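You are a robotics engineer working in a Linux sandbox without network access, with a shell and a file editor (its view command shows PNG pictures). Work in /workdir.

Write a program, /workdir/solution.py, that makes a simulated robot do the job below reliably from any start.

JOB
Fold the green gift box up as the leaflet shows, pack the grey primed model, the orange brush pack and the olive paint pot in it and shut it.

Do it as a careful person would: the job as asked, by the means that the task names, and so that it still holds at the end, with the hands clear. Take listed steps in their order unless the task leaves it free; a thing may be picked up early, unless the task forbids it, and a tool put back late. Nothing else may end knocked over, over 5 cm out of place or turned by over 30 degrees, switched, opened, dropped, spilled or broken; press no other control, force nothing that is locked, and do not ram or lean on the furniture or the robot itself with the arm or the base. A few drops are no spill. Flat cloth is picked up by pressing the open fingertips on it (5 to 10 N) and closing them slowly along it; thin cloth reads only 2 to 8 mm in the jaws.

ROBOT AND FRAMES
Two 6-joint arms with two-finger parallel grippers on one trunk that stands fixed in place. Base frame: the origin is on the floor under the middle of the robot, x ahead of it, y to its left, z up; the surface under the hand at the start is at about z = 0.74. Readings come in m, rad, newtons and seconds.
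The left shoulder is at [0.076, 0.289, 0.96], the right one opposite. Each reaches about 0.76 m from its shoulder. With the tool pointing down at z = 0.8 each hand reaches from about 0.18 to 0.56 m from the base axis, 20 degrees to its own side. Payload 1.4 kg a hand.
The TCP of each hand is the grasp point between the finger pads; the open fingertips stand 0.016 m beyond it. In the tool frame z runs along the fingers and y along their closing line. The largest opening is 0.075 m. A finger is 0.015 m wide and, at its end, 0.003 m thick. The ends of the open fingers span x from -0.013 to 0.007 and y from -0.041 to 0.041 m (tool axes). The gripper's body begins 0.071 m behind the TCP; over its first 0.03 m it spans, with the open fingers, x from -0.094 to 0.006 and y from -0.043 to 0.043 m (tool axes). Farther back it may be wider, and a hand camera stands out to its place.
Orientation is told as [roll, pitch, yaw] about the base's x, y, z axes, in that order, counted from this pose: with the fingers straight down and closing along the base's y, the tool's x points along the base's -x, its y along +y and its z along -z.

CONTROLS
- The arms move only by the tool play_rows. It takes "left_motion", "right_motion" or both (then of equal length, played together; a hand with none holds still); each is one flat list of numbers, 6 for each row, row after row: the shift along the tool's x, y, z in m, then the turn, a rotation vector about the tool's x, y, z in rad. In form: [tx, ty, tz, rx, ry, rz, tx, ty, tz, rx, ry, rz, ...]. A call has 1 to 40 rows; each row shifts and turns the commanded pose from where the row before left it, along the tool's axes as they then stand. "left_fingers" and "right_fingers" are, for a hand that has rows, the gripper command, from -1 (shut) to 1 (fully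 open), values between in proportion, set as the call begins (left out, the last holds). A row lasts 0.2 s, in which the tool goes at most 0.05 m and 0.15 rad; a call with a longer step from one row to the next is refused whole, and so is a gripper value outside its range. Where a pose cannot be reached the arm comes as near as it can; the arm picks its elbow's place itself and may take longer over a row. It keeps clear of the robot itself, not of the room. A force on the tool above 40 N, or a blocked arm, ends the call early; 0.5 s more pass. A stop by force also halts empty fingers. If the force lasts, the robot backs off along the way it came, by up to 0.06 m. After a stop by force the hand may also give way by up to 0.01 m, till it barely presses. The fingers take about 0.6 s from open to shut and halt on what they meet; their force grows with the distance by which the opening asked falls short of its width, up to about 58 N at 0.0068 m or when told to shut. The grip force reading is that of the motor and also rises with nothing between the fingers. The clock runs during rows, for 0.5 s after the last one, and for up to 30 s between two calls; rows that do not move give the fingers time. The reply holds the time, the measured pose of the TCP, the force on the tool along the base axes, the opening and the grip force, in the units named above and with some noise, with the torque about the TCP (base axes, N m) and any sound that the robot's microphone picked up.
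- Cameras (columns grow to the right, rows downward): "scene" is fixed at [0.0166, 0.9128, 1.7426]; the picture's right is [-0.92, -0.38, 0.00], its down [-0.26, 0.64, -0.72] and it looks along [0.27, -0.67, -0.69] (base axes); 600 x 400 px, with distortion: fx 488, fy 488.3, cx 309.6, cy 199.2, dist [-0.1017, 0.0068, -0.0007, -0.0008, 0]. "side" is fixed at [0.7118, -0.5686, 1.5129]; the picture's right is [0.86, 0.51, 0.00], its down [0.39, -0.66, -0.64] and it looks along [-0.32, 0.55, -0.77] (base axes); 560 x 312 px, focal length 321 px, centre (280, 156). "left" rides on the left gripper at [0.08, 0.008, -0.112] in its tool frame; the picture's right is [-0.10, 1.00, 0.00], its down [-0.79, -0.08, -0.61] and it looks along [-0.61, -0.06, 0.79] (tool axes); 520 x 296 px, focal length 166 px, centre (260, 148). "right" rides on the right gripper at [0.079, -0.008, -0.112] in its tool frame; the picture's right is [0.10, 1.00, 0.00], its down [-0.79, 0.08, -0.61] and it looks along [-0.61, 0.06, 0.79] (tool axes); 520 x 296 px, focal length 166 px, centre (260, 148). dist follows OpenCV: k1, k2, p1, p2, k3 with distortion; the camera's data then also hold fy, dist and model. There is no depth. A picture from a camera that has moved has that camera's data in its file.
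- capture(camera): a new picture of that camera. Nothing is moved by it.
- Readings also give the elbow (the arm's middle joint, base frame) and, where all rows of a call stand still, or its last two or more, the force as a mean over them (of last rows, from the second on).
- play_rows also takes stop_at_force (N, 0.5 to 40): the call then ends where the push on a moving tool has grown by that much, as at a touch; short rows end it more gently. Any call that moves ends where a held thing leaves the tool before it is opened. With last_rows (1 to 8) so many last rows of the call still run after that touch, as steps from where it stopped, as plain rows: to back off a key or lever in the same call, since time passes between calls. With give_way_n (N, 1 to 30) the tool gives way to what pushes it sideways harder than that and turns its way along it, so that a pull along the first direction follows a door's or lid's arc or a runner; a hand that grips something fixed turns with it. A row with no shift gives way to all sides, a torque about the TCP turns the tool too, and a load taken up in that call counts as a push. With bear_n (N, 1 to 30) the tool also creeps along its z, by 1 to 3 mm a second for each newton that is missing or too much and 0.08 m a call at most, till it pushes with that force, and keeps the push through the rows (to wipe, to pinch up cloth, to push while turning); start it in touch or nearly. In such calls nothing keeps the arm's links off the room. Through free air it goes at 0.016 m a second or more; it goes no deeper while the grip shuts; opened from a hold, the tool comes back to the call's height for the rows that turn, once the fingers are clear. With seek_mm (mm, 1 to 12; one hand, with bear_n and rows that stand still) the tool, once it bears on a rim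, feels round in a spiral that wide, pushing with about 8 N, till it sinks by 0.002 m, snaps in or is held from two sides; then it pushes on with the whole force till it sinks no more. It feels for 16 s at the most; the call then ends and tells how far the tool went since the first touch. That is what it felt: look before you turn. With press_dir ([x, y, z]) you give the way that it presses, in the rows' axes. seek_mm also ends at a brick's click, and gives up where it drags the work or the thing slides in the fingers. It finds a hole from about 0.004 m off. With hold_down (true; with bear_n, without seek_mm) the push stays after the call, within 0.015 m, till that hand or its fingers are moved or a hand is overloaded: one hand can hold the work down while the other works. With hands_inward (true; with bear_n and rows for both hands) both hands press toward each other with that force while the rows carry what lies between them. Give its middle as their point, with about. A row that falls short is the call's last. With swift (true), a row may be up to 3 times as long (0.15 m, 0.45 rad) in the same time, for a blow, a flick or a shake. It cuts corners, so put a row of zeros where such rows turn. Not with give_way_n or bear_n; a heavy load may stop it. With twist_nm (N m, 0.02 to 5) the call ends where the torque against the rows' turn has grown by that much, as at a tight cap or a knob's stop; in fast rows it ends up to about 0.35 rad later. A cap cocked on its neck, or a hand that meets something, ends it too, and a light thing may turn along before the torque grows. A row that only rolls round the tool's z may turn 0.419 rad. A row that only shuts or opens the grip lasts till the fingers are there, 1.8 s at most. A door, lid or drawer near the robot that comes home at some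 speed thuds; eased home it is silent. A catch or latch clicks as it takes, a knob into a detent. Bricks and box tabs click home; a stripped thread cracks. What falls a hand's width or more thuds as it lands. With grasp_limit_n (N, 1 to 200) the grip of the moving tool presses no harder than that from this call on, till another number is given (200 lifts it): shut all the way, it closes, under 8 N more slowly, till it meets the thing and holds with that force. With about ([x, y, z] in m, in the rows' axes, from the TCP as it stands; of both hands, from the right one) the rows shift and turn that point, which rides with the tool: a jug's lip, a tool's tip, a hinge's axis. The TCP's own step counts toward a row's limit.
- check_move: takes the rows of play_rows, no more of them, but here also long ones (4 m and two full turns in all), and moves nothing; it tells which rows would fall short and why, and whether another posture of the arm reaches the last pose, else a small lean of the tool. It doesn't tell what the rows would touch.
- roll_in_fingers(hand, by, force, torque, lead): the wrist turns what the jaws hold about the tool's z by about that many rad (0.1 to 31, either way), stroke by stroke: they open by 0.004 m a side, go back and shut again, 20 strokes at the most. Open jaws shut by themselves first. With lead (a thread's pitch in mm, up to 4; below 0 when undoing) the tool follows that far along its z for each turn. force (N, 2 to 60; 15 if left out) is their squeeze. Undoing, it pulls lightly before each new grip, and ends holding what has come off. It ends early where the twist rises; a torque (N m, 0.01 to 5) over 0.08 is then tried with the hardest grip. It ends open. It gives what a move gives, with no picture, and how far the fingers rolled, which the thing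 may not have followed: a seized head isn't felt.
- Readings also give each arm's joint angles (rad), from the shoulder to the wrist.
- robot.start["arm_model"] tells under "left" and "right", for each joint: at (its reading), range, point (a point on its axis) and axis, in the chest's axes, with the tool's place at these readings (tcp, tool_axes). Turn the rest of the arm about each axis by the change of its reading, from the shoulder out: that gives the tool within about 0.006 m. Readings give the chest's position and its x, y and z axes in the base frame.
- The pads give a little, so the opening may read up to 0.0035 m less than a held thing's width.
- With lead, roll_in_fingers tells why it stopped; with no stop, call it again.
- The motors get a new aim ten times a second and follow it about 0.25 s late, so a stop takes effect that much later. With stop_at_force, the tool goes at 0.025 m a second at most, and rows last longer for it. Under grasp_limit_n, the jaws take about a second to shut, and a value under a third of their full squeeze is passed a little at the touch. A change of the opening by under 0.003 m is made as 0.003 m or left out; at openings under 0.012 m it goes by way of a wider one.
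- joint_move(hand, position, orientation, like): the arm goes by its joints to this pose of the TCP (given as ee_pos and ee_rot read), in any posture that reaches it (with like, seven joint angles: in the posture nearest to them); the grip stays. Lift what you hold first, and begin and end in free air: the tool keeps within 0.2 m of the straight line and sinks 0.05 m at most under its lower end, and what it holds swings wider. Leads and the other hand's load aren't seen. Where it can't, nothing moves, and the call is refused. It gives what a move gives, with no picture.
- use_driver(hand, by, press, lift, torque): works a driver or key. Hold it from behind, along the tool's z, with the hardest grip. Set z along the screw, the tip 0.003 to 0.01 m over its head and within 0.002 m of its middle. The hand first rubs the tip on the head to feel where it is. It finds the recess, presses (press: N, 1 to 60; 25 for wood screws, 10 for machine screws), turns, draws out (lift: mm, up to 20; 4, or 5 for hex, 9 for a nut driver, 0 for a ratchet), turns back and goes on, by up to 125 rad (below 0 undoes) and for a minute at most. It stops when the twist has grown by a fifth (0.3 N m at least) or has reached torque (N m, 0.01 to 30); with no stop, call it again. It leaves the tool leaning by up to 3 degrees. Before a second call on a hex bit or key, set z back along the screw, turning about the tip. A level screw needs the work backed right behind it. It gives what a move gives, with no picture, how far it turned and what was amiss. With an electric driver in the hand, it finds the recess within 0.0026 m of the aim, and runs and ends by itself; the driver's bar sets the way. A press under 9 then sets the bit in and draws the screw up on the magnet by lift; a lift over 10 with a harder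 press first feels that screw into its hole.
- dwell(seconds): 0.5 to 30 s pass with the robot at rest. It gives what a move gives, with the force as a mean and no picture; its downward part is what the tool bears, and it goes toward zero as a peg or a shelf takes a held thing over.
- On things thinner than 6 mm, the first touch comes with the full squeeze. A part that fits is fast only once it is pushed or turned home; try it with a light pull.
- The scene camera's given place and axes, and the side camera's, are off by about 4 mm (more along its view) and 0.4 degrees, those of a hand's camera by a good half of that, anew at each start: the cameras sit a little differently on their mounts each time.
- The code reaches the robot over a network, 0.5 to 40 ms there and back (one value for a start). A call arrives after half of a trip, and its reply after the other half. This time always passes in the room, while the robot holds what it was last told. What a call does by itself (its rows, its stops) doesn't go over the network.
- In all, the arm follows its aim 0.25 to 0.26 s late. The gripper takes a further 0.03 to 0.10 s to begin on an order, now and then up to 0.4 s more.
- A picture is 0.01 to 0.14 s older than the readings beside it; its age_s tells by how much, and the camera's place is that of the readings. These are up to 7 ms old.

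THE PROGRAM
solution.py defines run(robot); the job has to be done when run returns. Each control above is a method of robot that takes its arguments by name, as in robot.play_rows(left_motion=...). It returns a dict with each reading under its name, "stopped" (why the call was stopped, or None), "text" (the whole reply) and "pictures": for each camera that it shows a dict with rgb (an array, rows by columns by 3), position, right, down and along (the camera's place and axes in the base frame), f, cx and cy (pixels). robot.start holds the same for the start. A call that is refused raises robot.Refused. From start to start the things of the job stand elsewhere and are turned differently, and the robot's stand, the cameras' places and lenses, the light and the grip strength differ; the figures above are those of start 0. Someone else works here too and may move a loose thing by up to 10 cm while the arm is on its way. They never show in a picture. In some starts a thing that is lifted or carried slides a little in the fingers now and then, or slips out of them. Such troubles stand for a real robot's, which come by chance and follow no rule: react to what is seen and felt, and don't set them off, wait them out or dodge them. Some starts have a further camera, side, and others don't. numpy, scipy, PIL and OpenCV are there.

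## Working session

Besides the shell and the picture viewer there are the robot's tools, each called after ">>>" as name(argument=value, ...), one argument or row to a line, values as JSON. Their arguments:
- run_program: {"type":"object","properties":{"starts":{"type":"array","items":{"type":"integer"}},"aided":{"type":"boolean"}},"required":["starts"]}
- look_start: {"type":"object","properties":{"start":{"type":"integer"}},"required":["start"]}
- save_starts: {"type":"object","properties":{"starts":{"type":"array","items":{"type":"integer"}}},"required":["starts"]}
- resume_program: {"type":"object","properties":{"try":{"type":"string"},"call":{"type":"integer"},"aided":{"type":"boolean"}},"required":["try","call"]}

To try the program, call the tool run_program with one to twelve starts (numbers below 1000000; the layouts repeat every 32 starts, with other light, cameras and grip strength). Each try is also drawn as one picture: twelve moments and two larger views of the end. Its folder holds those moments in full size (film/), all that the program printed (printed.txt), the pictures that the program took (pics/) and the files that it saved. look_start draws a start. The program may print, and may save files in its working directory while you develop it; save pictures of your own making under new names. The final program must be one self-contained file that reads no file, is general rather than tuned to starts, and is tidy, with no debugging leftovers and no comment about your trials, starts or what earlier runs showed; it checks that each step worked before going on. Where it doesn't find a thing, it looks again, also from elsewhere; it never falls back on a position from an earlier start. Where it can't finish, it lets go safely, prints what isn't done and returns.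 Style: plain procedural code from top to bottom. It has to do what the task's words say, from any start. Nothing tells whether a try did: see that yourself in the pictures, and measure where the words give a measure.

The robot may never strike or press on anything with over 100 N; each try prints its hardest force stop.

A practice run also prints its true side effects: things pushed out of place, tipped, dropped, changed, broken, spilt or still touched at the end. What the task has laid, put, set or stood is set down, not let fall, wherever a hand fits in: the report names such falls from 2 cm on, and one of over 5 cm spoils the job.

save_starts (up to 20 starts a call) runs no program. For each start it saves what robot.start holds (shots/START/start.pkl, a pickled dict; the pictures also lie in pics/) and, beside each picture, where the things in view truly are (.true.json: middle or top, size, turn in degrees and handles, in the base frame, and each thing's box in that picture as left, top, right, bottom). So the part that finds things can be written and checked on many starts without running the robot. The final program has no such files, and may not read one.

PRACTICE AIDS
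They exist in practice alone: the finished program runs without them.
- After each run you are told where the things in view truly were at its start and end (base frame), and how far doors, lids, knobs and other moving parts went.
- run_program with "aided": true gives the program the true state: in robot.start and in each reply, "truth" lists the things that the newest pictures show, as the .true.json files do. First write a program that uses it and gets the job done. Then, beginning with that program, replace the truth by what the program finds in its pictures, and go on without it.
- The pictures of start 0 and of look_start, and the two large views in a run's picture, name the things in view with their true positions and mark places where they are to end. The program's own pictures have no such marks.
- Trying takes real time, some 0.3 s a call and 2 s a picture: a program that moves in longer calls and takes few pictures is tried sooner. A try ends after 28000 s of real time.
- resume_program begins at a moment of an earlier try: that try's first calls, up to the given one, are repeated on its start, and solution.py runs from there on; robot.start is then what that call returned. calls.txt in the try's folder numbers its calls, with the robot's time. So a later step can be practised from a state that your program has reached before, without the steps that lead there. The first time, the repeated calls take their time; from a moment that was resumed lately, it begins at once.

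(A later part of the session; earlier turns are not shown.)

```bash
cd /workdir; cat src/e_move.py src/f_jobs.py
```

```text
# ---------------------------------------------------------------- moving

def rows_through(starts, goals, speed):
    """Rows that lead the commands of one or both arms through lists of joint angles; speed is in m a row."""
    rows, now = {hand: [] for hand in goals}, dict(starts)
    for k, pace in enumerate(np.broadcast_to(speed, max(len(g) for g in goals.values()))):
        ends, count = {hand: g[min(k, len(g) - 1)] for hand, g in goals.items()}, 1
        for hand, end in ends.items():
            p, R = forward(hand, np.linspace(now[hand], end, 9))
            count = max(count, 8 * length(np.diff(p, axis=0)).max() / pace, 8 * Rotation.from_matrix(inverse(R[:-1]) @ R[1:]).magnitude().max() / 0.14)
        for hand, end in ends.items():
            p, R = forward(hand, np.linspace(now[hand], end, int(np.ceil(count)) + 1))
            rows[hand] += np.c_[apply(inverse(R[:-1]), np.diff(p, axis=0)), Rotation.from_matrix(inverse(R[:-1]) @ R[1:]).as_rotvec()].tolist()
            now[hand] = end
    return rows


def play(S, goals, speed=0.02, still=0, jaws=None, **options):
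    """Moves one or both arms through lists of joint angles, with the jaws set to this opening as they begin."""
    rows = {hand: r + [[0.0] * 6] * still for hand, r in rows_through(S.command, goals, speed).items()}
    for hand in goals:
        S.command[hand] = goals[hand][-1]
        if jaws is not None:
            options[hand + '_fingers'] = float(np.clip(jaws / 0.0375 - 1, -1, 1))
    for k in range(0, len(rows[hand]), 40):
        S.reply = S.robot.play_rows(**{h + '_motion': sum(r[k:k + 40], []) for h, r in rows.items()}, **options)
        S.sounds += str(S.reply.get('heard', ''))
        trouble = S.reply['stopped'] or next((f'{key}: {value}' for key, value in S.reply.items() if 'out of reach' in key), None)
        if trouble:
            S.adrift.update(goals)
            raise Miss(trouble)


def settle(S, hand):
    """Makes the arm's command known again, by a move of its joints to where it stands."""
    p, R = read_pose(S, hand)
    yaw, pitch, roll = Rotation.from_matrix(R @ DOWNWARD).as_euler('ZYX')
    S.command[hand] = read_joints(S, hand)
    try:
        S.reply = S.robot.joint_move(hand=hand, position=p.tolist(), orientation=[roll, pitch, yaw], like=S.reply[hand + '_joint angles'])
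        S.adrift.discard(hand)
    except S.robot.Refused:
        S.adrift.add(hand)


def wait(S, seconds):
    S.reply = S.robot.dwell(seconds=seconds)


def arm_now(S, hand):
    return balls(hand, np.array([S.command[hand], read_joints(S, hand) + S.offset[hand]]), width(S, hand)).reshape(-1, 4)


def obstacles(S, hand):
    return np.concatenate([spheres(standing(card_points(S.box, S.folds)), 0.004), arm_now(S, OTHER[hand]) + [0, 0, 0, 0.012], *item_spheres(S)])


def air(S, hand, q, opening, things):
    """How much free air there is round a hand at these joint angles."""
    b = balls(hand, q + S.offset[hand], opening)
    return np.min([gap(b, things), wall_gap(S, b), body_gap(hand, b) + 0.005, (b[..., 2] - b[..., 3]).min(-1) - TABLE - 0.01], 0)


def route(S, hand, goal, jaws=None, load=NOTHING, **options):
    """Moves a hand through free air to these joint angles, round the card, the things and the other arm; load is a held thing in the tool frame."""
    things, start, opening, random = obstacles(S, hand), S.command[hand], max(width(S, hand), jaws or 0), np.random.default_rng(0)

    def cost(vias):
        knots = np.r_[[start], vias, [goal]]
        path = np.concatenate([np.linspace(a, b, int(np.abs(b - a).max() / 0.06) + 2) for a, b in zip(knots, knots[1:])])
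        room, (tcp, R) = air(S, hand, path, opening, things), forward(hand, path + S.offset[hand])
        if len(load):
            b = np.dstack([tcp[:, None] + load[:, :3] @ inverse(R), np.tile(load[:, 3], (len(path), 1))])
            room = np.minimum(room, np.minimum(gap(b, things), wall_gap(S, b))) + 0.015
        need = np.min([0.03 + 0 * room, room[0] + 0.2 * length(tcp - tcp[0]), room[-1] + 0.2 * length(tcp - tcp[-1])], 0)
        lack = np.maximum(need - room, 0)
        return (lack ** 2).sum() * 4000 + length(np.diff(knots, axis=0)).sum() + 100 * np.maximum(0.04 - joint_room(vias), 0).sum(), lack.max()

    def shifted(q, back, rise):
        p, R = forward(hand, q)
        other = backward(hand, p - back * R[:, 2] + max(TABLE + rise - p[2], 0) * UP, R)
        return other if joint_room(other) > 0.04 else q

    ends = [(0, 0), (0.04, 0), (0, 0.09), (0, 0.14), (0.08, 0.2)]
    best = min([np.array([shifted(start, *a), shifted(goal, *b)]) for a in ends for b in ends], key=lambda vias: cost(vias)[0])
    least = cost(best)
    for k in range(300):
        if least[1] < 0.004:
            break
        trial = best + random.normal(0, (0.12 if len(load) else 0.35) * 0.994 ** k, (2, 6)) * (random.random((2, 6)) < 0.4)
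        outcome = cost(trial)
        if outcome[0] < least[0]:
            best, least = trial, outcome
    play(S, {hand: [*best, goal]}, 0.02 if len(load) else 0.045, jaws=jaws, **options)


def home(hand):
    return backward(hand, np.array([0.27, 0.42 * SIDE[hand], 1.0]), turn(1, -0.25) @ DOWNWARD)


def camera_joints(S, hand, eye, target, heading):
    """Joint angles that put a hand's camera at eye, with target in the clear part of its picture; heading is where the picture's foot points."""
    ahead = (target - eye) / length(target - eye)[..., None]
    across = np.cross(ahead, -turn(2, heading)[..., 0])
    across /= length(across)[..., None]
    R = np.stack([np.cross(across, ahead), across, ahead], -1) @ turn(1, 0.42)
    return backward(hand, eye - R @ S.mount[hand][0], R) - S.offset[hand]


def view_from(S, hand, eye, target, heading):
    """A list with a view of the table at target from as near to this place and heading (degrees) as is free; empty if nothing near is."""
    changes = np.stack(grid(np.arange(-0.2, 0.11, 0.04), np.arange(-0.36, 0.37, 0.04), (-0.04, 0, 0.04), (0, -20, 20, -40, 40)), 1)
    changes = changes[np.argsort(length(changes * [1, 1, 1.2, 0.003]))]
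    q = camera_joints(S, hand, eye + changes[:, :3], np.r_[target[:2], TABLE], np.radians(heading + changes[:, 3]))
    q = q[joint_room(q) > 0.1][:200]
    free = q[air(S, hand, q, 0.0, obstacles(S, hand)) > 0.035]
    if len(free):
        route(S, hand, free[0], 0.0, still=2, grasp_limit_n=200)
    return [take_view(S, hand) for _ in free[:1]]


def joints_of(S, way, steps):
    """The joint readings and commands for these steps of a way, where the box, or the item that the way is for, now stands."""
    return aim(S, way.hand, *[a[list(steps)] for a in moved(way.poses, way.box, S.box if way.at is None else way.at)])


def follow(S, way, steps, speed=0.02, fix=0, **options):
    """Plays steps of a way; fix is how often the joints' friction is then made up for."""
    rest, command = joints_of(S, way, steps)
    play(S, {way.hand: command}, speed, **options)
    for _ in range(fix):
        play(S, {way.hand: [S.command[way.hand] + 0.7 * (rest[-1] - read_joints(S, way.hand))]}, speed)


def together(S, parts, speed=0.015, **options):
    """Plays steps of two ways at once; parts has each way with its steps."""
    play(S, {way.hand: joints_of(S, way, steps)[1] for way, steps in parts}, speed, **options)


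def make_room(S, way):
    """Sends the other hand away if it is near where this way leads."""
    other = OTHER[way.hand]
    if gap(way.shape.reshape(-1, 4), arm_now(S, other)) < 0.05:
        route(S, other, home(other))


def arrive(S, way, jaws=None):
    route(S, way.hand, joints_of(S, way, [0])[1][0], way.opening if jaws is None else jaws, still=1, grasp_limit_n=200)


def withdraw(S, hand):
    p, R = forward(hand, S.command[hand])
    back = backward(hand, p - 0.05 * R[:, 2] + 0.01 * UP, R)
    if p[2] < TABLE + 0.2 and joint_room(back) > 0.03:
        play(S, {hand: [back]}, 0.015)
    route(S, hand, home(hand))


def let_go(S):
    """After a mishap: takes the load off both hands, opens them a little and draws them back."""
    for attempt in range(5):
        try:
            for hand in SIDE:
                if hand in S.adrift:
                    settle(S, hand)
                if attempt == 0:
                    play(S, {hand: [read_joints(S, hand)]}, 0.02, 3, min(width(S, hand) + 0.016, 0.075), grasp_limit_n=200)
            for hand in list(SIDE)[::(-1) ** attempt]:
                withdraw(S, hand)
            if not S.adrift:
                return
        except Miss:
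            continue
def sweep_job(S):
    def edge(roll, push, lift, out=48):
        return step(out, -1.4, -10 - roll / 2, (-push, lift), 22, folds={'roll': roll, 'near side': roll})
    steps = [step(60, 40, -10, finger=22), step(60, 7, -10, finger=22), step(60, -1.4, -10, (0, -3), 22), step(48, -1.4, -10, (-7, -2), 22)]
    steps += [edge(roll, 7, 1.4 * min(1, roll / 12)) for roll in (1, 6, 12, 20, 30, 40, 48, 56)]
    steps += [edge(45, 7, 0.3), edge(35, 5, 0.3), edge(26, 4, 0.3), edge(24, 0, 0, 73)]
    tipped = [{**S.folds, 'roll': roll, 'near side': roll} for roll in (20, 40, 58)]
    work = crease_ways(S, 'far side', steps, (0, -20, 20, -40, 40), range(-24, 25, 12), 0.044)
    aid = hold_ways(S, [(-104.4, y) for y in (0, -30, 30)], (3.5, 0, -17), states=tipped)
    return job([work], [aid], in_line=(1, 0.021))


def fold_steps(name, radius, first):
    up = [polar(angle, radius, push=(0, -3 - 2 * (angle > 100)), folds={name: angle}) for angle in (first, 72, 90, 108, 125)]
    down = [polar(angle, radius, push=(0, -2), folds={name: angle}) for angle in (108, 90, 72)]
    return up + down + [polar(72, radius, back=55, folds={name: 70})]


def far_side_job(S, hands=SIDE):
    steps = [step(62, 45, -35, finger=27), step(62, 5, -35, finger=27), step(34, 0, -35, (-1, -2), 27)] + fold_steps('far side', 21, 55)
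    return job([crease_ways(S, 'far side', steps, (0, -20, 20, -40, 40), opening=0.055, hands=hands)])


def near_side_job(S):
    work = []
    for tilt in (-40, -34, -28):
        steps = [step(62, 40, tilt, finger=21), step(62, 7, tilt, finger=21), step(62, -1.4, tilt, (0, -3), 21), step(30, -1.4, tilt, (-4, -3), 21),
                 step(28, -1.4, tilt, (-2, -3), 5)] + fold_steps('near side', 34, 90 + tilt)
        work.append(crease_ways(S, 'near side', steps, (0, -25, 25, -50, 50), opening=0.036))
        work[-1].cost += (tilt + 40) / 30
    return job(work)


def press_job(S, name):
    def onto(angle, radius, *push):
        return polar(angle, radius, 0, push=push, finger=-3, folds={name: angle})
    steps = [step(50, 74, finger=-3), step(45, 29, finger=-3), onto(100, 33, -3, 0), onto(125, 34, -4, -4), onto(138, 35, -4, -9), onto(149, 35, -4, -13),
             onto(138, 35, -2, -5), onto(115, 34, -1, 0), step(20, 34, finger=-3), step(20, 74, finger=-3)]
    aid = hold_ways(S, [(x, y) for x in (0, -40, 40) for y in (-100, 100, -150, 160)], PANELS[name].axes @ [2, 0, -14])
    return job([crease_ways(S, name, steps, (0, -20, 20), range(-24, 25, 12), 0.0)], [aid])


def ear_job(S, name, top):
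    now, side = S.folds[name], {PANELS[name].parent: 88}
    first, rest = max(now + 10, 10), 0.6 * top + 4
    def at(angle, radius=36, **more):
        return polar(angle, radius, folds={name: angle, **side}, **more)
    middle = (first + now) / 2
    steps = [polar(middle, 38, first - 90, back=back) for back in (50, 0)]
    steps += [at(angle) for angle in np.linspace(first, top, 5)] + [at((top + rest) / 2), at(rest), at(rest, back=50)]
    work = crease_ways(S, name, steps, [0], [s * a for s in (1, -1) for a in (90, 78, 102, 66, 114)], 0.04, best_lean=90)
    aid = hold_ways(S, [(x, y) for x in (0, -60, 60) for y in (-40, 40, -150, 160)], (0, 0, -12))
    aid.cost += 4 * length(aid.spot / 1000 - PANELS[name].crease[:2])
    return job([keep_off_card(S, work, range(2, 7), [name])], [aid])


def front_job(S):
    def link(wall, inner, *push, roll=0):
        folds = {'front wall': wall, 'wall top': inner - wall, 'roll': roll}
        return step(49 * cos(wall) + 25 * cos(inner), 49 * sin(wall) + 25 * sin(inner), inner - 90, push or (0, 0), folds=folds)
    steps = [step(125, 69, -46, finger=28), step(115, 13, -46, finger=28), step(80, 13, -46, finger=28), step(78, 13, -46),
             link(25, 55, 0, 3), link(50, 70, -4, 3), link(75, 80, -5, 1), link(90, 88, -5, 0), link(80, 85), link(58, 78), link(58, 78)]
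    steps[-1].back = 0.06
    work = crease_ways(S, 'front wall', steps, [-50], opening=0.05)
    steps = [step(10, 79, -3), polar(87, 26, -3), step(0, 70, -3), step(1, 40, -2, (0, -5)), step(1, 26, -2, (0, -8), along=4),
             step(1, 26, -2, (0, -8), along=5), polar(90, 26, 2), step(0, 79)]
    aid = crease_ways(S, 'near side', steps, (-15, -30, 0, 15), opening=0.02)
    return job([work], [aid], (slice(2, 9), slice(2, 6)))


def upright_job(S, name, angle):
    steps = [polar(90, 28, back=50), polar(90, 28), polar(angle, 28, folds={name: angle})]
    return job([keep_off_card(S, crease_ways(S, name, steps, (0, -20, 20)), [1], [name], 0.04)])


def roll_job(S):
    def upon(angle, radius, normal, toward):
        c, s = cos(angle), sin(angle)
        return step(-radius * s + 1.4 * c, 49 + radius * c + 1.4 * s, 0, (toward * s - normal * c, -normal * s - toward * c), -29)
    steps = [step(85, 119, finger=-29), step(85, 65, finger=-29), step(40, 71, 0, (-1, 0), -29), upon(0, 36, 3, 0), upon(25, 32, 5, 1.5),
             upon(45, 24, 7, 3), upon(65, 18, 10, 3), upon(85, 17, 13, 2), upon(100, 17, 17, 0), step(-16, 43, 0, (2, -24), -29),
             step(-16, 24, 0, (3, -8), -29), step(-3, 17, 0, (0, -4)), step(-3, 11, 0, (0, -20)), step(-3, 11), step(-3, 63),
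             step(-6, 61), step(-6, 51, 0, (0, -10)), step(-6, 51, 0, (0, -20)), step(-6, 51, 0, (0, -30)), step(-6, 51), step(-3, 90)]
    work = crease_ways(S, 'front wall', steps, (0, -12, 12), range(-24, 25, 12), 0.055)
    aid = hold_ways(S, [(x, y) for x in (0, -20, 20) for y in (13, 28, 43)], (0, -2, -18))
    return job([work], [aid], in_line=(0, 0.021))


def wall_grip(S, steps, shifts=(0, -25, 25)):
    return crease_ways(S, 'front wall', steps, shifts, range(-30, 31, 15), 0.045)


def back_job(S):
    def tray(pitch, push, back=0):
        return step(-3.3, 23, push=(0, -push), back=back, folds={'pitch': pitch})
    def flap(pitch, wall, lid, back=0, push=0):
        return step(19, 0, -90, (3 * push, 1.5 * push), back=back, folds={'pitch': pitch, 'back wall': wall, 'lid': lid})
    aid = wall_grip(S, [tray(0, 0, 60), tray(0, 0), tray(12, 3), tray(25, 3), tray(12, 4), tray(0, 8)])
    steps = [flap(25, 0, 0, 60), flap(25, 0, 0), flap(12, 13, 0)] + [flap(0, wall, 0, push=1) for wall in (25, 45, 70, 91)]
    steps += [flap(0, 93, 0), flap(0, 70, 0), flap(0, 54, 0), flap(0, 54, 0, 50)]
    work = crease_ways(S, 'flap', steps, (0, -30, 30), range(-30, 31, 15), 0.06, own=True)
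    return job([work], [aid], (slice(None), [5]))


def twist_job(S, name, first, top, shifts):
    now, wall, rest = S.folds[name], S.folds['back wall'], 0.595 * top + 2
    middle, last, work = (first + now) / 2 if now > 30 else first, max(rest, first - 10), []
    for end in (15, 30, 45, 60, 75):
        steps = [polar(middle, 20, first - 90, back=back) for back in (45, 0)] + [polar(first, 20, folds={name: first})]
        steps += [polar(angle, 20, folds={name: angle, 'back wall': wall + (end - wall) * share})
                  for angle, share in (((first + top) / 2, 0.5), (top, 1), ((top + rest) / 2, 0.5))]
        steps += [polar(last, 20, folds={name: last}), polar(last, 20, back=45, folds={name: rest})]
        work.append(keep_off_card(S, crease_ways(S, name, steps, shifts, range(-75, 76, 15), 0.03), (2, 3, 4), [name]))
        work[-1].cost += abs(end - wall) / 200
    aid = wall_grip(S, [step(-3.3, 23, back=60), step(-3.3, 23), step(-3.3, 23, push=(0, -8))])
    return job(work, [aid], (slice(None), [2]))


def shut_job(S):
    def ledge(out, up, tilt, *push):
        return step(out, up, tilt, push or (0, 0))
    def lid(wall, angle, tilt, push, out=122, off=0, finger=0, brace=0):
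        a = wall + angle
        return step(out, -3 - off, -tilt - a, (-brace * cos(a), push + brace * sin(a)), finger, folds={'back wall': wall, 'lid': angle})
    steps = [ledge(-5, 90, -30), ledge(-13, 66, -30), ledge(-13, 55, -30, 0, -3), ledge(-13, 55, -30, -2, -17), ledge(-13, 55, -30, 0, -3),
             ledge(-11, 60, -30), ledge(34, 70, -30), ledge(30, 72, -12), ledge(18, 72, -12, -1.5, 0), ledge(4, 64, -12, -3.5, 0),
             ledge(-8, 60, -12, -4.5, 0), ledge(-6, 54, -12, -4.5, -2), ledge(-4, 55, -12, -3, 0), ledge(25, 60, -12), ledge(30, 120, -12)]
    aid = crease_ways(S, 'front wall', steps, [0], (0, -10, 10, -20, 20), 0.04, flips=[0])
    wall = S.folds['back wall']
    steps = [lid(wall, 0, 58, 0, 175, 22), lid(wall, 0, 58, 0, 125, 12), lid(50, 0, 58, 0.5), lid(70, 0, 55, 1), lid(90, 0, 52, 1.5), lid(90, 20, 48, 2),
             lid(90, 40, 45, 2.3, 100), lid(90, 48, 42, 2.6, 72)]
    steps += [lid(90, angle, tilt, push, out, 0, -37, brace) for angle, tilt, push, out, brace in (
        (48, 42, 2.6, 70, 0), (57, 40, 3, 64, 0), (66, 40, 3.2, 58, 0), (66, 40, 3.2, 56, 1), (67, 40, 3.2, 56, 3), (68, 40, 3.2, 56, 4),
        (77, 36, 6, 58, 4), (84, 32, 9, 58, 2), (90, 26, 16, 64, 0), (90, 26, 0, 64, 0))] + [lid(90, 90, 26, 0, 60, 60, -37)]
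    work = crease_ways(S, 'lid', steps, [0], range(-30, 31, 15), 0.07, own=True)
    return job([work], [aid], (slice(0, 6), [3]))
```

```bash
cd /workdir; cat src/g_survey.py src/h_look.py src/i_items.py
```

```text
# ---------------------------------------------------------------- the table and what stands on it

CELL, CORNER = 0.004, np.array([0.1, -0.8])
CELLS = np.stack(np.meshgrid(np.arange(0.1, 0.9, CELL), np.arange(-0.8, 0.8, CELL), TABLE, indexing='ij'), -1)[:, :, 0]
LEANING, LOW_THINGS = 0.3, 0.06


def look_up(chart, points):
    return chart[tuple(np.clip((points[..., k] - CORNER[k]) / CELL + 0.5, 0, chart.shape[k] - 1).astype(int) for k in (0, 1))]


def wall_gap(S, b):
    """Least distance from spheres to the leaflet's stand, which leans back, and to low things that must stay in their place."""
    height = b[..., 2] - TABLE
    return (np.minimum(look_up(S.tall, b) + LEANING * height, np.maximum(look_up(S.low, b), height - LOW_THINGS)) - b[..., 3]).min(-1)


def distance_to(mask):
    return (ndimage.distance_transform_edt(~mask) - ndimage.distance_transform_edt(mask)) * CELL if mask.any() else np.ones(mask.shape)


def map_table(S, views):
    """Finds the table's near edge and what stands at its back; gives the cells at which something other than bare table or card is seen."""
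    bare, seen = np.zeros((2,) + CELLS.shape[:2])
    for view in views:
        uv = pixels(view, CELLS)
        (red, green, blue), clear = np.moveaxis(sample(view.rgb, uv), -1, 0) + 1, sample(view.clear, uv) > 0.9
        white = (green > 125) & (np.abs(red - blue) < 0.045 * green) & (np.abs(2 * green - red - blue) < 0.08 * green)
        plain = ndimage.binary_closing(clear & (white | (sample(view.green, uv) > 0.1) & (green > 70)), iterations=2)
        parts = ndimage.label(ndimage.binary_opening(plain, iterations=2))[0]
        bare += np.isin(parts, parts[(CELLS[..., 0] < 0.52) & (parts > 0)])
        seen += clear
    near = (np.abs(CELLS[0, :, 1]) < 0.5) & bare.any(0)
    S.edge = np.percentile(CELLS[(bare > 0).argmax(0), 0, 0][near], 50)
    taken = ndimage.binary_opening((bare < 0.3 * seen) | (seen == 0) & (CELLS[..., 0] > 0.55), iterations=2) & (CELLS[..., 0] > S.edge + 0.03)
    parts = ndimage.label(taken)[0]
    tall = taken & np.isin(parts, parts[-1])
    S.tall = distance_to(tall)
    return taken & ~tall


def make_item(size, rims, colour):
    """size: of its body (m); rims: the heights at which its outline shows on the near and on the far side."""
    half = np.array(size) / 2
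    if size[0] == size[1]:
        outward = turn(2, np.arange(20) * np.pi / 10)[..., 0]
        rim = outward * half[0]
    else:
        sides = [(x, s, 0, s) for x in np.linspace(-0.85, 0.85, 8) for s in (1, -1)] + [(s, y, s, 0) for y in (-0.6, -0.2, 0.2, 0.6) for s in (1, -1)]
        rim, outward = np.c_[np.array(sides)[:, :2] * half[:2], np.zeros(24)], np.c_[np.array(sides)[:, 2:], np.zeros(24)]
    return SimpleNamespace(size=size, rim=rim, outward=outward, rims=rims, colour=colour)


ITEMS = {'model': make_item((0.1, 0.05, 0.033), (0.003, 0.019), lambda r, g, b: -np.log(g) - 2 * (np.abs(r - g) + np.abs(g - b)) / g),
         'brush pack': make_item((0.1, 0.03, 0.02), (0, 0.02), lambda r, g, b: np.clip(1.5 * (r - g) / r - 0.1, 0, 0.3)),
         'paint pot': make_item((0.032, 0.032, 0.033), (0.033, 0.033),
                                lambda r, g, b: np.log(g) + 2.5 * np.clip((r - b) / g, 0, 0.1) - 2 * np.maximum(np.abs(r - g) / g - 0.05, 0))}
BARREL = 0.034


def outline_contrast(views, images, item, poses, reach, surplus=0.0):
    """For each pose, how much the item's colour falls off across the outline that the item would have there; surplus weighs what is more than enough."""
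    points, outward, total, weight = np.float32(carried(item.rim, poses)), np.float32(item.outward @ inverse(lying(poses)[0])), 0, len(item.rim) / 3
    for view, image in zip(views, images):
        p = points + UP * np.where(((view.position - points) * outward).sum(-1) > 0, *item.rims)[..., None]
        (inner, a), (outer, b) = [np.moveaxis(sample(image, pixels(view, p + d * outward)), -1, 0) for d in (-reach, reach)]
        fall = np.clip(inner - outer, -0.1, 0.2) + surplus * np.clip(inner - outer - 0.2, 0, 1)
        total, weight = total + (fall * (a * b > 0.99)).sum(-1), weight + (a * b > 0.99).sum(-1)
    return total / weight / 0.2


def find_item(S, views, name, middle, spans):
    """The pose within spans (m) of the pose middle at which an item's outline shows best, and how well (0 to 1); the model's barrel points along its x."""
    item, found, pose = ITEMS[name], [], np.array(middle, float)
    images = [np.dstack([item.colour(*cv2.split(view.rgb + 10)), view.clear]) for view in views]
    turning, spacing = item.size[0] > item.size[1], 0.01 if len(views) > 2 else 0.006
    poses = np.stack(grid(*[m + np.arange(-span, span + 1e-6, spacing) for m, span in zip(middle, spans)], np.arange(0, np.pi * turning + 0.01, 27 * spacing)), 1)
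    poses = poses[(look_up(S.tall, poses) > 0.01) & (poses[:, 0] > S.edge)]
    coarse = outline_contrast(views, images, item, poses, 0.9 * spacing)
    for _ in range(6):
        for size, reach in ((0.003, 0.005), (0.0015, 0.003), (0.0005, 0.0025)):
            steps = size * np.arange(-3, 4)
            near = pose + np.stack(grid(steps, steps, 20 * steps if turning else [0]), 1)
            fine = outline_contrast(views, images, item, near, reach, 0.2)
            pose = np.average(near[fine > fine.max() - 0.02], 0) if size < 0.001 else near[fine.argmax()]
        found.append((outline_contrast(views, images, item, pose[None], reach)[0], *pose))
        pose = poses[coarse.argmax()]
        coarse[length(poses[:, :2] - pose[:2]) < 0.02] = -1
    quality, *pose = max(found)
    if name == 'model':
        sign, y, x = np.meshgrid((1, -1), np.arange(-12, 12.1), np.arange(60, 80, 2.0), indexing='ij')
        points = carried(np.stack([sign * x, y, 0 * x + 26], -1).reshape(-1, 3) / 1000, pose)
        colour, clear = np.moveaxis([sample(image, pixels(view, points)).reshape(2, 25, -1, 2) for view, image in zip(views, images)], -1, 0)
        ridge = np.clip(np.minimum(colour[:, :, 4:-4] - colour[:, :, :-8], colour[:, :, 4:-4] - colour[:, :, 8:]), -0.02, 0.1) * (clear[:, :, 4:-4] > 0.99)
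        ends = ridge.mean(-1).max(-1).sum(0)
        pose[2] = wrap(pose[2] + np.pi * (ends[1] > ends[0] + 0.03 * np.cos(pose[2] - middle[2]) * (len(views) == 1)))
    return np.array(pose), quality


def shape_of(name, pose):
    long, wide, high = ITEMS[name].size
    if name == 'model':
        hull = [(x, y, 8, 14) for x in (-37, -12, 12, 37) for y in (-12, 12)]
        body = np.array(hull + [(-10, 0, 21, 13), (50, 0, 26, 5), (66, 0, 26, 5), (81, 0, 26, 5)]) / 1000
    else:
        body = spheres([(x, 0, high - wide / 2) for x in np.linspace(wide - long, long - wide, 5) / 2], 0.56 * wide)
    return np.c_[carried(body[:, :3], pose), body[:, 3]]


def item_spheres(S, without=None):
    return [shape_of(name, pose) for name, pose in S.items.items() if name != without]


def from_box(S, local):
    return np.r_[carried([np.r_[local[:2], 0]], S.box)[0, :2], S.box[2] + local[2]]
# ---------------------------------------------------------------- looking

# For the left hand (the right one mirrors them): the camera's place, the point looked at, and the heading.
ROOM_VIEWS = (((0.36, 0.33, 1.08), (0.45, 0.12), -80), ((0.24, 0.22, 1.1), (0.42, 0.05), -30), ((0.25, 0.1, 1.12), (0.6, 0.1), 0),
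              ((0.36, 0.12, 1.08), (0.45, 0.25), 70), ((0.25, 0.33, 1.1), (0.38, 0.36), 10))
# The same, with the camera's place and the point looked at counted from the box.
BLANK_VIEWS = (((-0.12, 0.2, 0.3), (0, 0.02), -50), ((0.04, 0.2, 0.24), (0.02, 0.06), -110), ((-0.15, 0.04, 0.2), (-0.02, 0.06), 0),
               ((0, 0, 0.24), (0.02, 0.1), 70), ((-0.04, 0.02, 0.22), (0.06, -0.04), -40))
BOX_VIEWS = (((-0.12, 0.22, 0.31), (0, 0.01), -50), ((0.03, 0.24, 0.27), (0, 0), -95), ((-0.16, 0.05, 0.3), (0, 0), -10))


def tour(S, places, origin=(0, 0, 0)):
    views = []
    for hand, side in SIDE.items():
        if len(places) > 1:
            route(S, OTHER[hand], home(OTHER[hand]))
        for eye, target, heading in places:
            views += view_from(S, hand, np.add(origin, np.multiply(eye, [1, side, 1])), np.add(origin[:2], np.multiply(target, [1, side])), side * heading)
    return views


def over_box(S):
    return np.r_[card_points(S.box, S.folds).mean(0)[:2], TABLE]


def take_bearings(S, places, near_box):
    """Looks at the flat blank from many places and calibrates both arms on it; gives the views."""
    for _ in range(3):
        views = tour(S, places, over_box(S) if near_box else (0, 0, 0))
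        box = search_box(views[1::3], S.folds, *((S.box, (0.125, 0.125, 0.6)) if near_box else ((0.47, 0.15, 0), (0.2, 0.35, np.pi))), 0.025)
        sightings = [seen for seen in (sight_blank(S, view, box) for view in views) if seen]
        if all(sum(seen.hand == hand for seen in sightings) >= 2 for hand in SIDE) and np.percentile(calibrate(S, S.rounds + [sightings]), 85) < 8:
            S.rounds.append(sightings)
            for view in views:
                place_camera(S, view)
            return views
    raise GiveUp('the flat blank was not found')


def spot_items(S, views, names):
    for name in names:
        pose, quality = find_item(S, views, name, (0.5, 0, 0), (0.3, 0.46))
        S.items.pop(name, None)
        if quality > 0.5:
            S.items[name] = pose


def seek_item(S, name):
    """Looks for an item all over the table, from other places each time."""
    for places in (ROOM_VIEWS[1::3], ROOM_VIEWS[::2], ROOM_VIEWS):
        spot_items(S, tour(S, places), [name])
        if name in S.items:
            return
    raise GiveUp(f'the {name} was not found')


def survey(S):
    views = take_bearings(S, ROOM_VIEWS, False)
    low = map_table(S, views)
    spot_items(S, views[1::2] + views[-2:-1], ITEMS)
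    for name in ITEMS:
        if name not in S.items:
            seek_item(S, name)
    for x, y, _, radius in np.concatenate(item_spheres(S)):
        low &= length(CELLS[..., :2] - [x, y]) > radius + 0.04
    S.low = distance_to(ndimage.binary_opening(low, iterations=3))
    S.surveyed = True


def look(S):
    """Finds the box's pose and the angles of its creases anew."""
    views = []
    for places in BOX_VIEWS:
        views += tour(S, [places], over_box(S))
        fit = fit_folded(S, views, S.box, S.folds)
        if fit.found.sum() < 0.65 * fit.due.sum():
            other = fit_folded(S, views, search_box(views, S.folds, S.box, (0.12, 0.12, 0.7), 0.015), S.folds)
            fit = max(fit, other, key=lambda f: f.merit)
        if fit.found.sum() > max(0.6 * fit.due.sum(), 45):
            break
    if fit.found.sum() < max(0.45 * fit.due.sum(), 30):
        raise GiveUp('the box was lost from sight')
    S.box = fit.box
    S.folds.update({name: fit.folds[name] for name in S.creased})


def glance(S, hand):
    """Checks from where a hand is that the box is still in its place."""
    fit = fit_card([take_view(S, hand)], S.box, S.folds, np.r_[0.004, 0.004, 0.02, np.full(len(HINGES), 0.02)], (0.001, 0.003), (6, 4, 3, 2))
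    if fit.due.sum() > 20 and fit.found.sum() < 0.3 * fit.due.sum():
        raise Miss('the box is not where it was')
    return fit


def begin(robot):
    S = SimpleNamespace(robot=robot, reply=robot.start, white={}, offset={}, mount={}, command={}, adrift=set(), sounds='', rounds=[], surveyed=False,
                        box=np.array([0.45, 0.15, 0]), folds={name: 0.0 for name in HINGES + ['roll']}, creased=set(), items={}, packed={},
                        edge=0.15, tall=0.55 - CELLS[..., 0], low=np.ones(CELLS.shape[:2]))
    for hand in SIDE:
        (p, R), picture = read_pose(S, hand), robot.start['pictures'][hand]
        S.mount[hand] = (picture['position'] - p) @ R, R.T @ np.c_[picture['right'], picture['down'], picture['along']]
        S.offset[hand], S.command[hand] = np.zeros(6), read_joints(S, hand)
    S.given_mount = dict(S.mount)
    return S
# ---------------------------------------------------------------- handling the items

GENTLE = 10
ASIDE = -0.215


def item_ways(S, name):
    """Ways to take an item across its width, with the jaws opened generously or just enough. Steps: near, at, lifted, over the box's rim."""
    (long, wide, _), pose, sets = ITEMS[name].size, S.items[name], []
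    lines, tilts = (range(0, 180, 15), [0]) if long == wide else ([0], (0, -9, 9, -16, 16))
    line, flip, lean, tilt = grid(np.radians(lines), (1, -1), np.radians(range(-54, 55, 9)), tilts)
    axes, height = turn(2, pose[2] + np.pi / 2 + line), 0.006 + 0.007 * np.abs(np.sin(lean)) + wide / 2 * np.abs(sin(tilt))
    origin = lying(pose)[1] + axes[..., 1] * 0.008 * np.tan(lean)[:, None] + UP * height[:, None]
    for spare in (0.022, 0.012):
        ways = make_ways(S, SIDE, [(origin, axes)] * 4, [step(0, 25, back=40), step(0, 0), step(0, 25), step(0, 64)], flip, lean,
                         0.5 * np.abs(lean) + np.abs(tilt) / 40 + 0.3 * (spare < 0.02), wide + spare, tilt)
        ways.box = pose
        sets.append(keep_off_card(S, ways, [0, 1], opening=ways.opening))
    return sets


def transfer(S, name, goals):
    """The score, the way and the goal that best take an item from where it lies to one of the goals, each given with its cost."""
    things = item_spheres(S, name) + [shape_of(other, from_box(S, local)) - [0, 0, 0, 0.002] for other, local in S.packed.items()]
    things, best, top = [b - [0, 0, 0, 0.004] for b in things], (0, None, None), -9
    for ways in item_ways(S, name):
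        grips = options(S, [ways], ways.box, things)[:60]
        chosen = [way.index for way in grips]
        for goal, cost in goals if grips else ():
            there = SimpleNamespace(hands={way.hand for way in grips}, box=goal, poses=moved([a[chosen] for a in ways.poses], ways.box, goal), states=ways.states,
                                    opening=ITEMS[name].size[1] + 0.008, room=np.ones(len(grips)), cost=np.zeros(len(grips)))
            for end in options(S, [keep_off_card(S, there, [1], opening=there.opening, margin=-0.002)], goal, things):
                way, score = grips[end.index], min(end.score, grips[end.index].score)
                if end.hand == way.hand and score - way.cost - cost > top:
                    best, top = (score, way, goal), score - way.cost - cost
    return best


def places_aside(S, name):
    """Free places on the table to the right of where the box is folded, each with its cost."""
    poses = np.stack(grid(np.arange(S.edge + 0.04, 0.6, 0.02), np.arange(-0.46, 0, 0.02), np.radians(range(-180, 180, 30))), 1)
    own = shape_of(name, (0, 0, 0))
    b = np.dstack([carried(own[:, :3] - TABLE * UP, poses), np.tile(own[:, 3], (len(poses), 1))])
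    card = spheres(card_points(S.box, S.folds), 0)
    room = np.min([gap(b, np.concatenate([card, *item_spheres(S, name)])), wall_gap(S, b), (b[..., 0] - b[..., 3]).min(1) - S.edge + 0.01], 0)
    cost = 8 * np.maximum(0.04 - room, 0) + 5 * np.maximum((b[..., 1] + b[..., 3]).max(1) - ASIDE + 0.01, 0) + 0.3 * length(poses[:, :2] - S.items[name][:2])
    cost += 0.05 * np.abs(wrap(poses[:, 2] - S.items[name][2])) + 2 * np.maximum(length(poses[:, :2] - shoulder('right')[:2]) - 0.44, 0)
    order = np.argsort(np.where(room > 0.012, cost, 9))
    return [(poses[k], cost[k]) for k in np.r_[order[:8], order[8:400:25]] if room[k] > 0.012]


def places_in_box(S, name):
    """The model goes along the back wall, the brush pack along the front wall, and the pot beside the pack."""
    if name == 'model':
        spots = [(-s * BARREL / 2, y, 90 - 90 * s, 0.033 - y) for y in (0.031, 0.026) for s in (1, -1)]
    elif name == 'brush pack':
        spots = [(-0.021 * s, -0.028, yaw, 0) for s in (1, -1) for yaw in (0, 180)]
    else:
        spots = [(-0.055 * np.sign(S.packed['brush pack'][0]), -0.026, yaw, 0) for yaw in range(0, 360, 20)]
    return [(from_box(S, (x, y, np.radians(yaw))), 30 * cost) for x, y, yaw, cost in spots]


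def sight_item(S, hand, name, span):
    """Finds an item from close by, near where it was thought to be; gives how far off it was (m, with its turn)."""
    old, (pose, quality) = S.items[name], find_item(S, [take_view(S, hand)], name, S.items[name], (span, span))
    if quality < (0.42 if length(pose[:2] - old[:2]) < 0.015 else 0.5):
        del S.items[name]
        raise Miss(f'the {name} is not where it was')
    if name != 'model':
        pose[2] = old[2] + (name == 'brush pack') * wrap(2 * (pose[2] - old[2])) / 2
    S.items[name] = pose
    return length(pose[:2] - old[:2]) + 0.05 * abs(wrap(pose[2] - old[2]))


def rake(S, name):
    """Draws an item that is too far off to be taken toward the robot, with the fingertips set down behind it."""
    pose, sets = S.items[name], []
    for hand in SIDE:
        heading, lean = grid(np.arctan2(*(pose[:2] - shoulder(hand)[:2])[::-1]) + np.radians([0, -15, 15]), np.radians([30, 36, 42, 48]))
        axes, body = turn(2, heading - np.pi / 2), shape_of(name, pose)[:8]
        beyond = (axes[..., 1] @ (body[:, :3] - lying(pose)[1]).T).max(1) + body[0, 3] + 0.012
        places = [(lying(pose)[1] + axes[..., 1] * (beyond - d)[:, None], axes) for d in (-0.008, -0.008, 0.02, 0.085, 0.07)]
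        steps = [step(0, 65), step(0, 11), step(0, 9), step(0, 9, along=-1.5), step(0, 65)]
        sets.append(make_ways(S, [hand], places, steps, -np.ones(len(lean)), lean, lean / 2, 0.025))
    for way in options(S, sets, S.box, item_spheres(S, name))[:1]:
        make_room(S, way)
        arrive(S, way)
        if sight_item(S, way.hand, name, 0.11) < 0.012:
            follow(S, way, [1], 0.012, fix=1)
            follow(S, way, [2, 3, 4], 0.01)
            S.items[name] = pose - 0.06 * np.r_[(way.poses[0][0] - way.poses[0][4])[:2], 0] / 0.078
            sight_item(S, way.hand, name, 0.05)
        return
    raise GiveUp(f'the {name} is out of reach')


def set_down(S, name, way, load, boxed):
    """Carries a held item to the place way.at, lowers it till it stands, and lets go."""
    hand = way.hand
    route(S, hand, joints_of(S, way, [2 + boxed])[1][0], load=load)
    follow(S, way, [2 + boxed], fix=2)
    if width(S, hand) < 0.012:
        raise Miss(f'the {name} slipped out')
    if boxed:
        glance(S, hand)
    rest = joints_of(S, way, [2 + boxed, 2, 1])[1]
    play(S, {hand: S.command[hand] + rest[1:] - rest[0]}, (0.012, 0.006), still=1)
    play(S, {hand: [S.command[hand]]}, still=3, jaws=width(S, hand) + 0.01)
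    S.items[name] = way.at
    play(S, {hand: S.command[hand] + rest[1::-1] - rest[2]}, 0.012)
    follow(S, way, [3], 0.015)


def carry_item(S, name, way, goal, boxed):
    """Takes an item and sets it down at goal, or back in its place if the way there is barred."""
    hand, way.at = way.hand, S.items[name]
    make_room(S, way)
    arrive(S, way)
    if sight_item(S, hand, name, 0.11) > 0.02:
        return
    way.at = S.items[name]
    follow(S, way, [0], 0.012, fix=1)
    if sight_item(S, hand, name, 0.02) > 0.01:
        return
    way.at = origin = S.items.pop(name)
    follow(S, way, [1], 0.012, fix=1)
    play(S, {hand: [S.command[hand]]}, still=6, jaws=0, grasp_limit_n=GENTLE)
    if not 0.014 < width(S, hand) < ITEMS[name].size[1] + 0.008:
        raise Miss(f'the {name} is not between the fingers')
    (p, R), body = forward(hand, joints_of(S, way, [1])[0][0] + S.offset[hand]), shape_of(name, origin)
    load = np.c_[(body[:, :3] - p) @ R, body[:, 3]]
    follow(S, way, [2], 0.012)
    way.at = goal
    try:
        set_down(S, name, way, load, boxed)
    except Miss:
        if name in S.items or width(S, hand) < 0.012:
            raise
        settle(S, hand)
        way.at = origin
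        set_down(S, name, way, load, False)
    sight_item(S, hand, name, 0.02)


def in_the_way(S, name):
    if name not in S.items:
        seek_item(S, name)
    b = shape_of(name, S.items[name])
    return (b[:, 1] + b[:, 3]).max() > ASIDE + 0.02


def set_aside(S, names):
    """Sets the first of these items that can be taken down out of the way."""
    plans = [(*transfer(S, name, places_aside(S, name)), name) for name in names]
    score, way, goal, name = max(plans, key=lambda plan: min(plan[0], 0.4))
    if score > 0.2:
        carry_item(S, name, way, goal, False)
    else:
        rake(S, max(names, key=lambda name: S.items[name][0]))


def is_packed(S, name):
    if name not in S.items and name not in S.packed:
        seek_item(S, name)
    if name in S.items:
        local = np.r_[(S.items[name] - S.box)[:2] @ turn(2, S.box[2])[:2, :2], S.items[name][2] - S.box[2]]
        body = shape_of(name, local)
        if (np.abs(body[:, :2]) + 0.85 * body[:, 3:] < [0.083, 0.064]).all():
            S.packed[name] = local
            del S.items[name]
    return name in S.packed


def pack(S, name):
    score, way, goal = transfer(S, name, places_in_box(S, name))
    if score > 0.1:
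        carry_item(S, name, way, goal, True)
    else:
        set_aside(S, [name])
```

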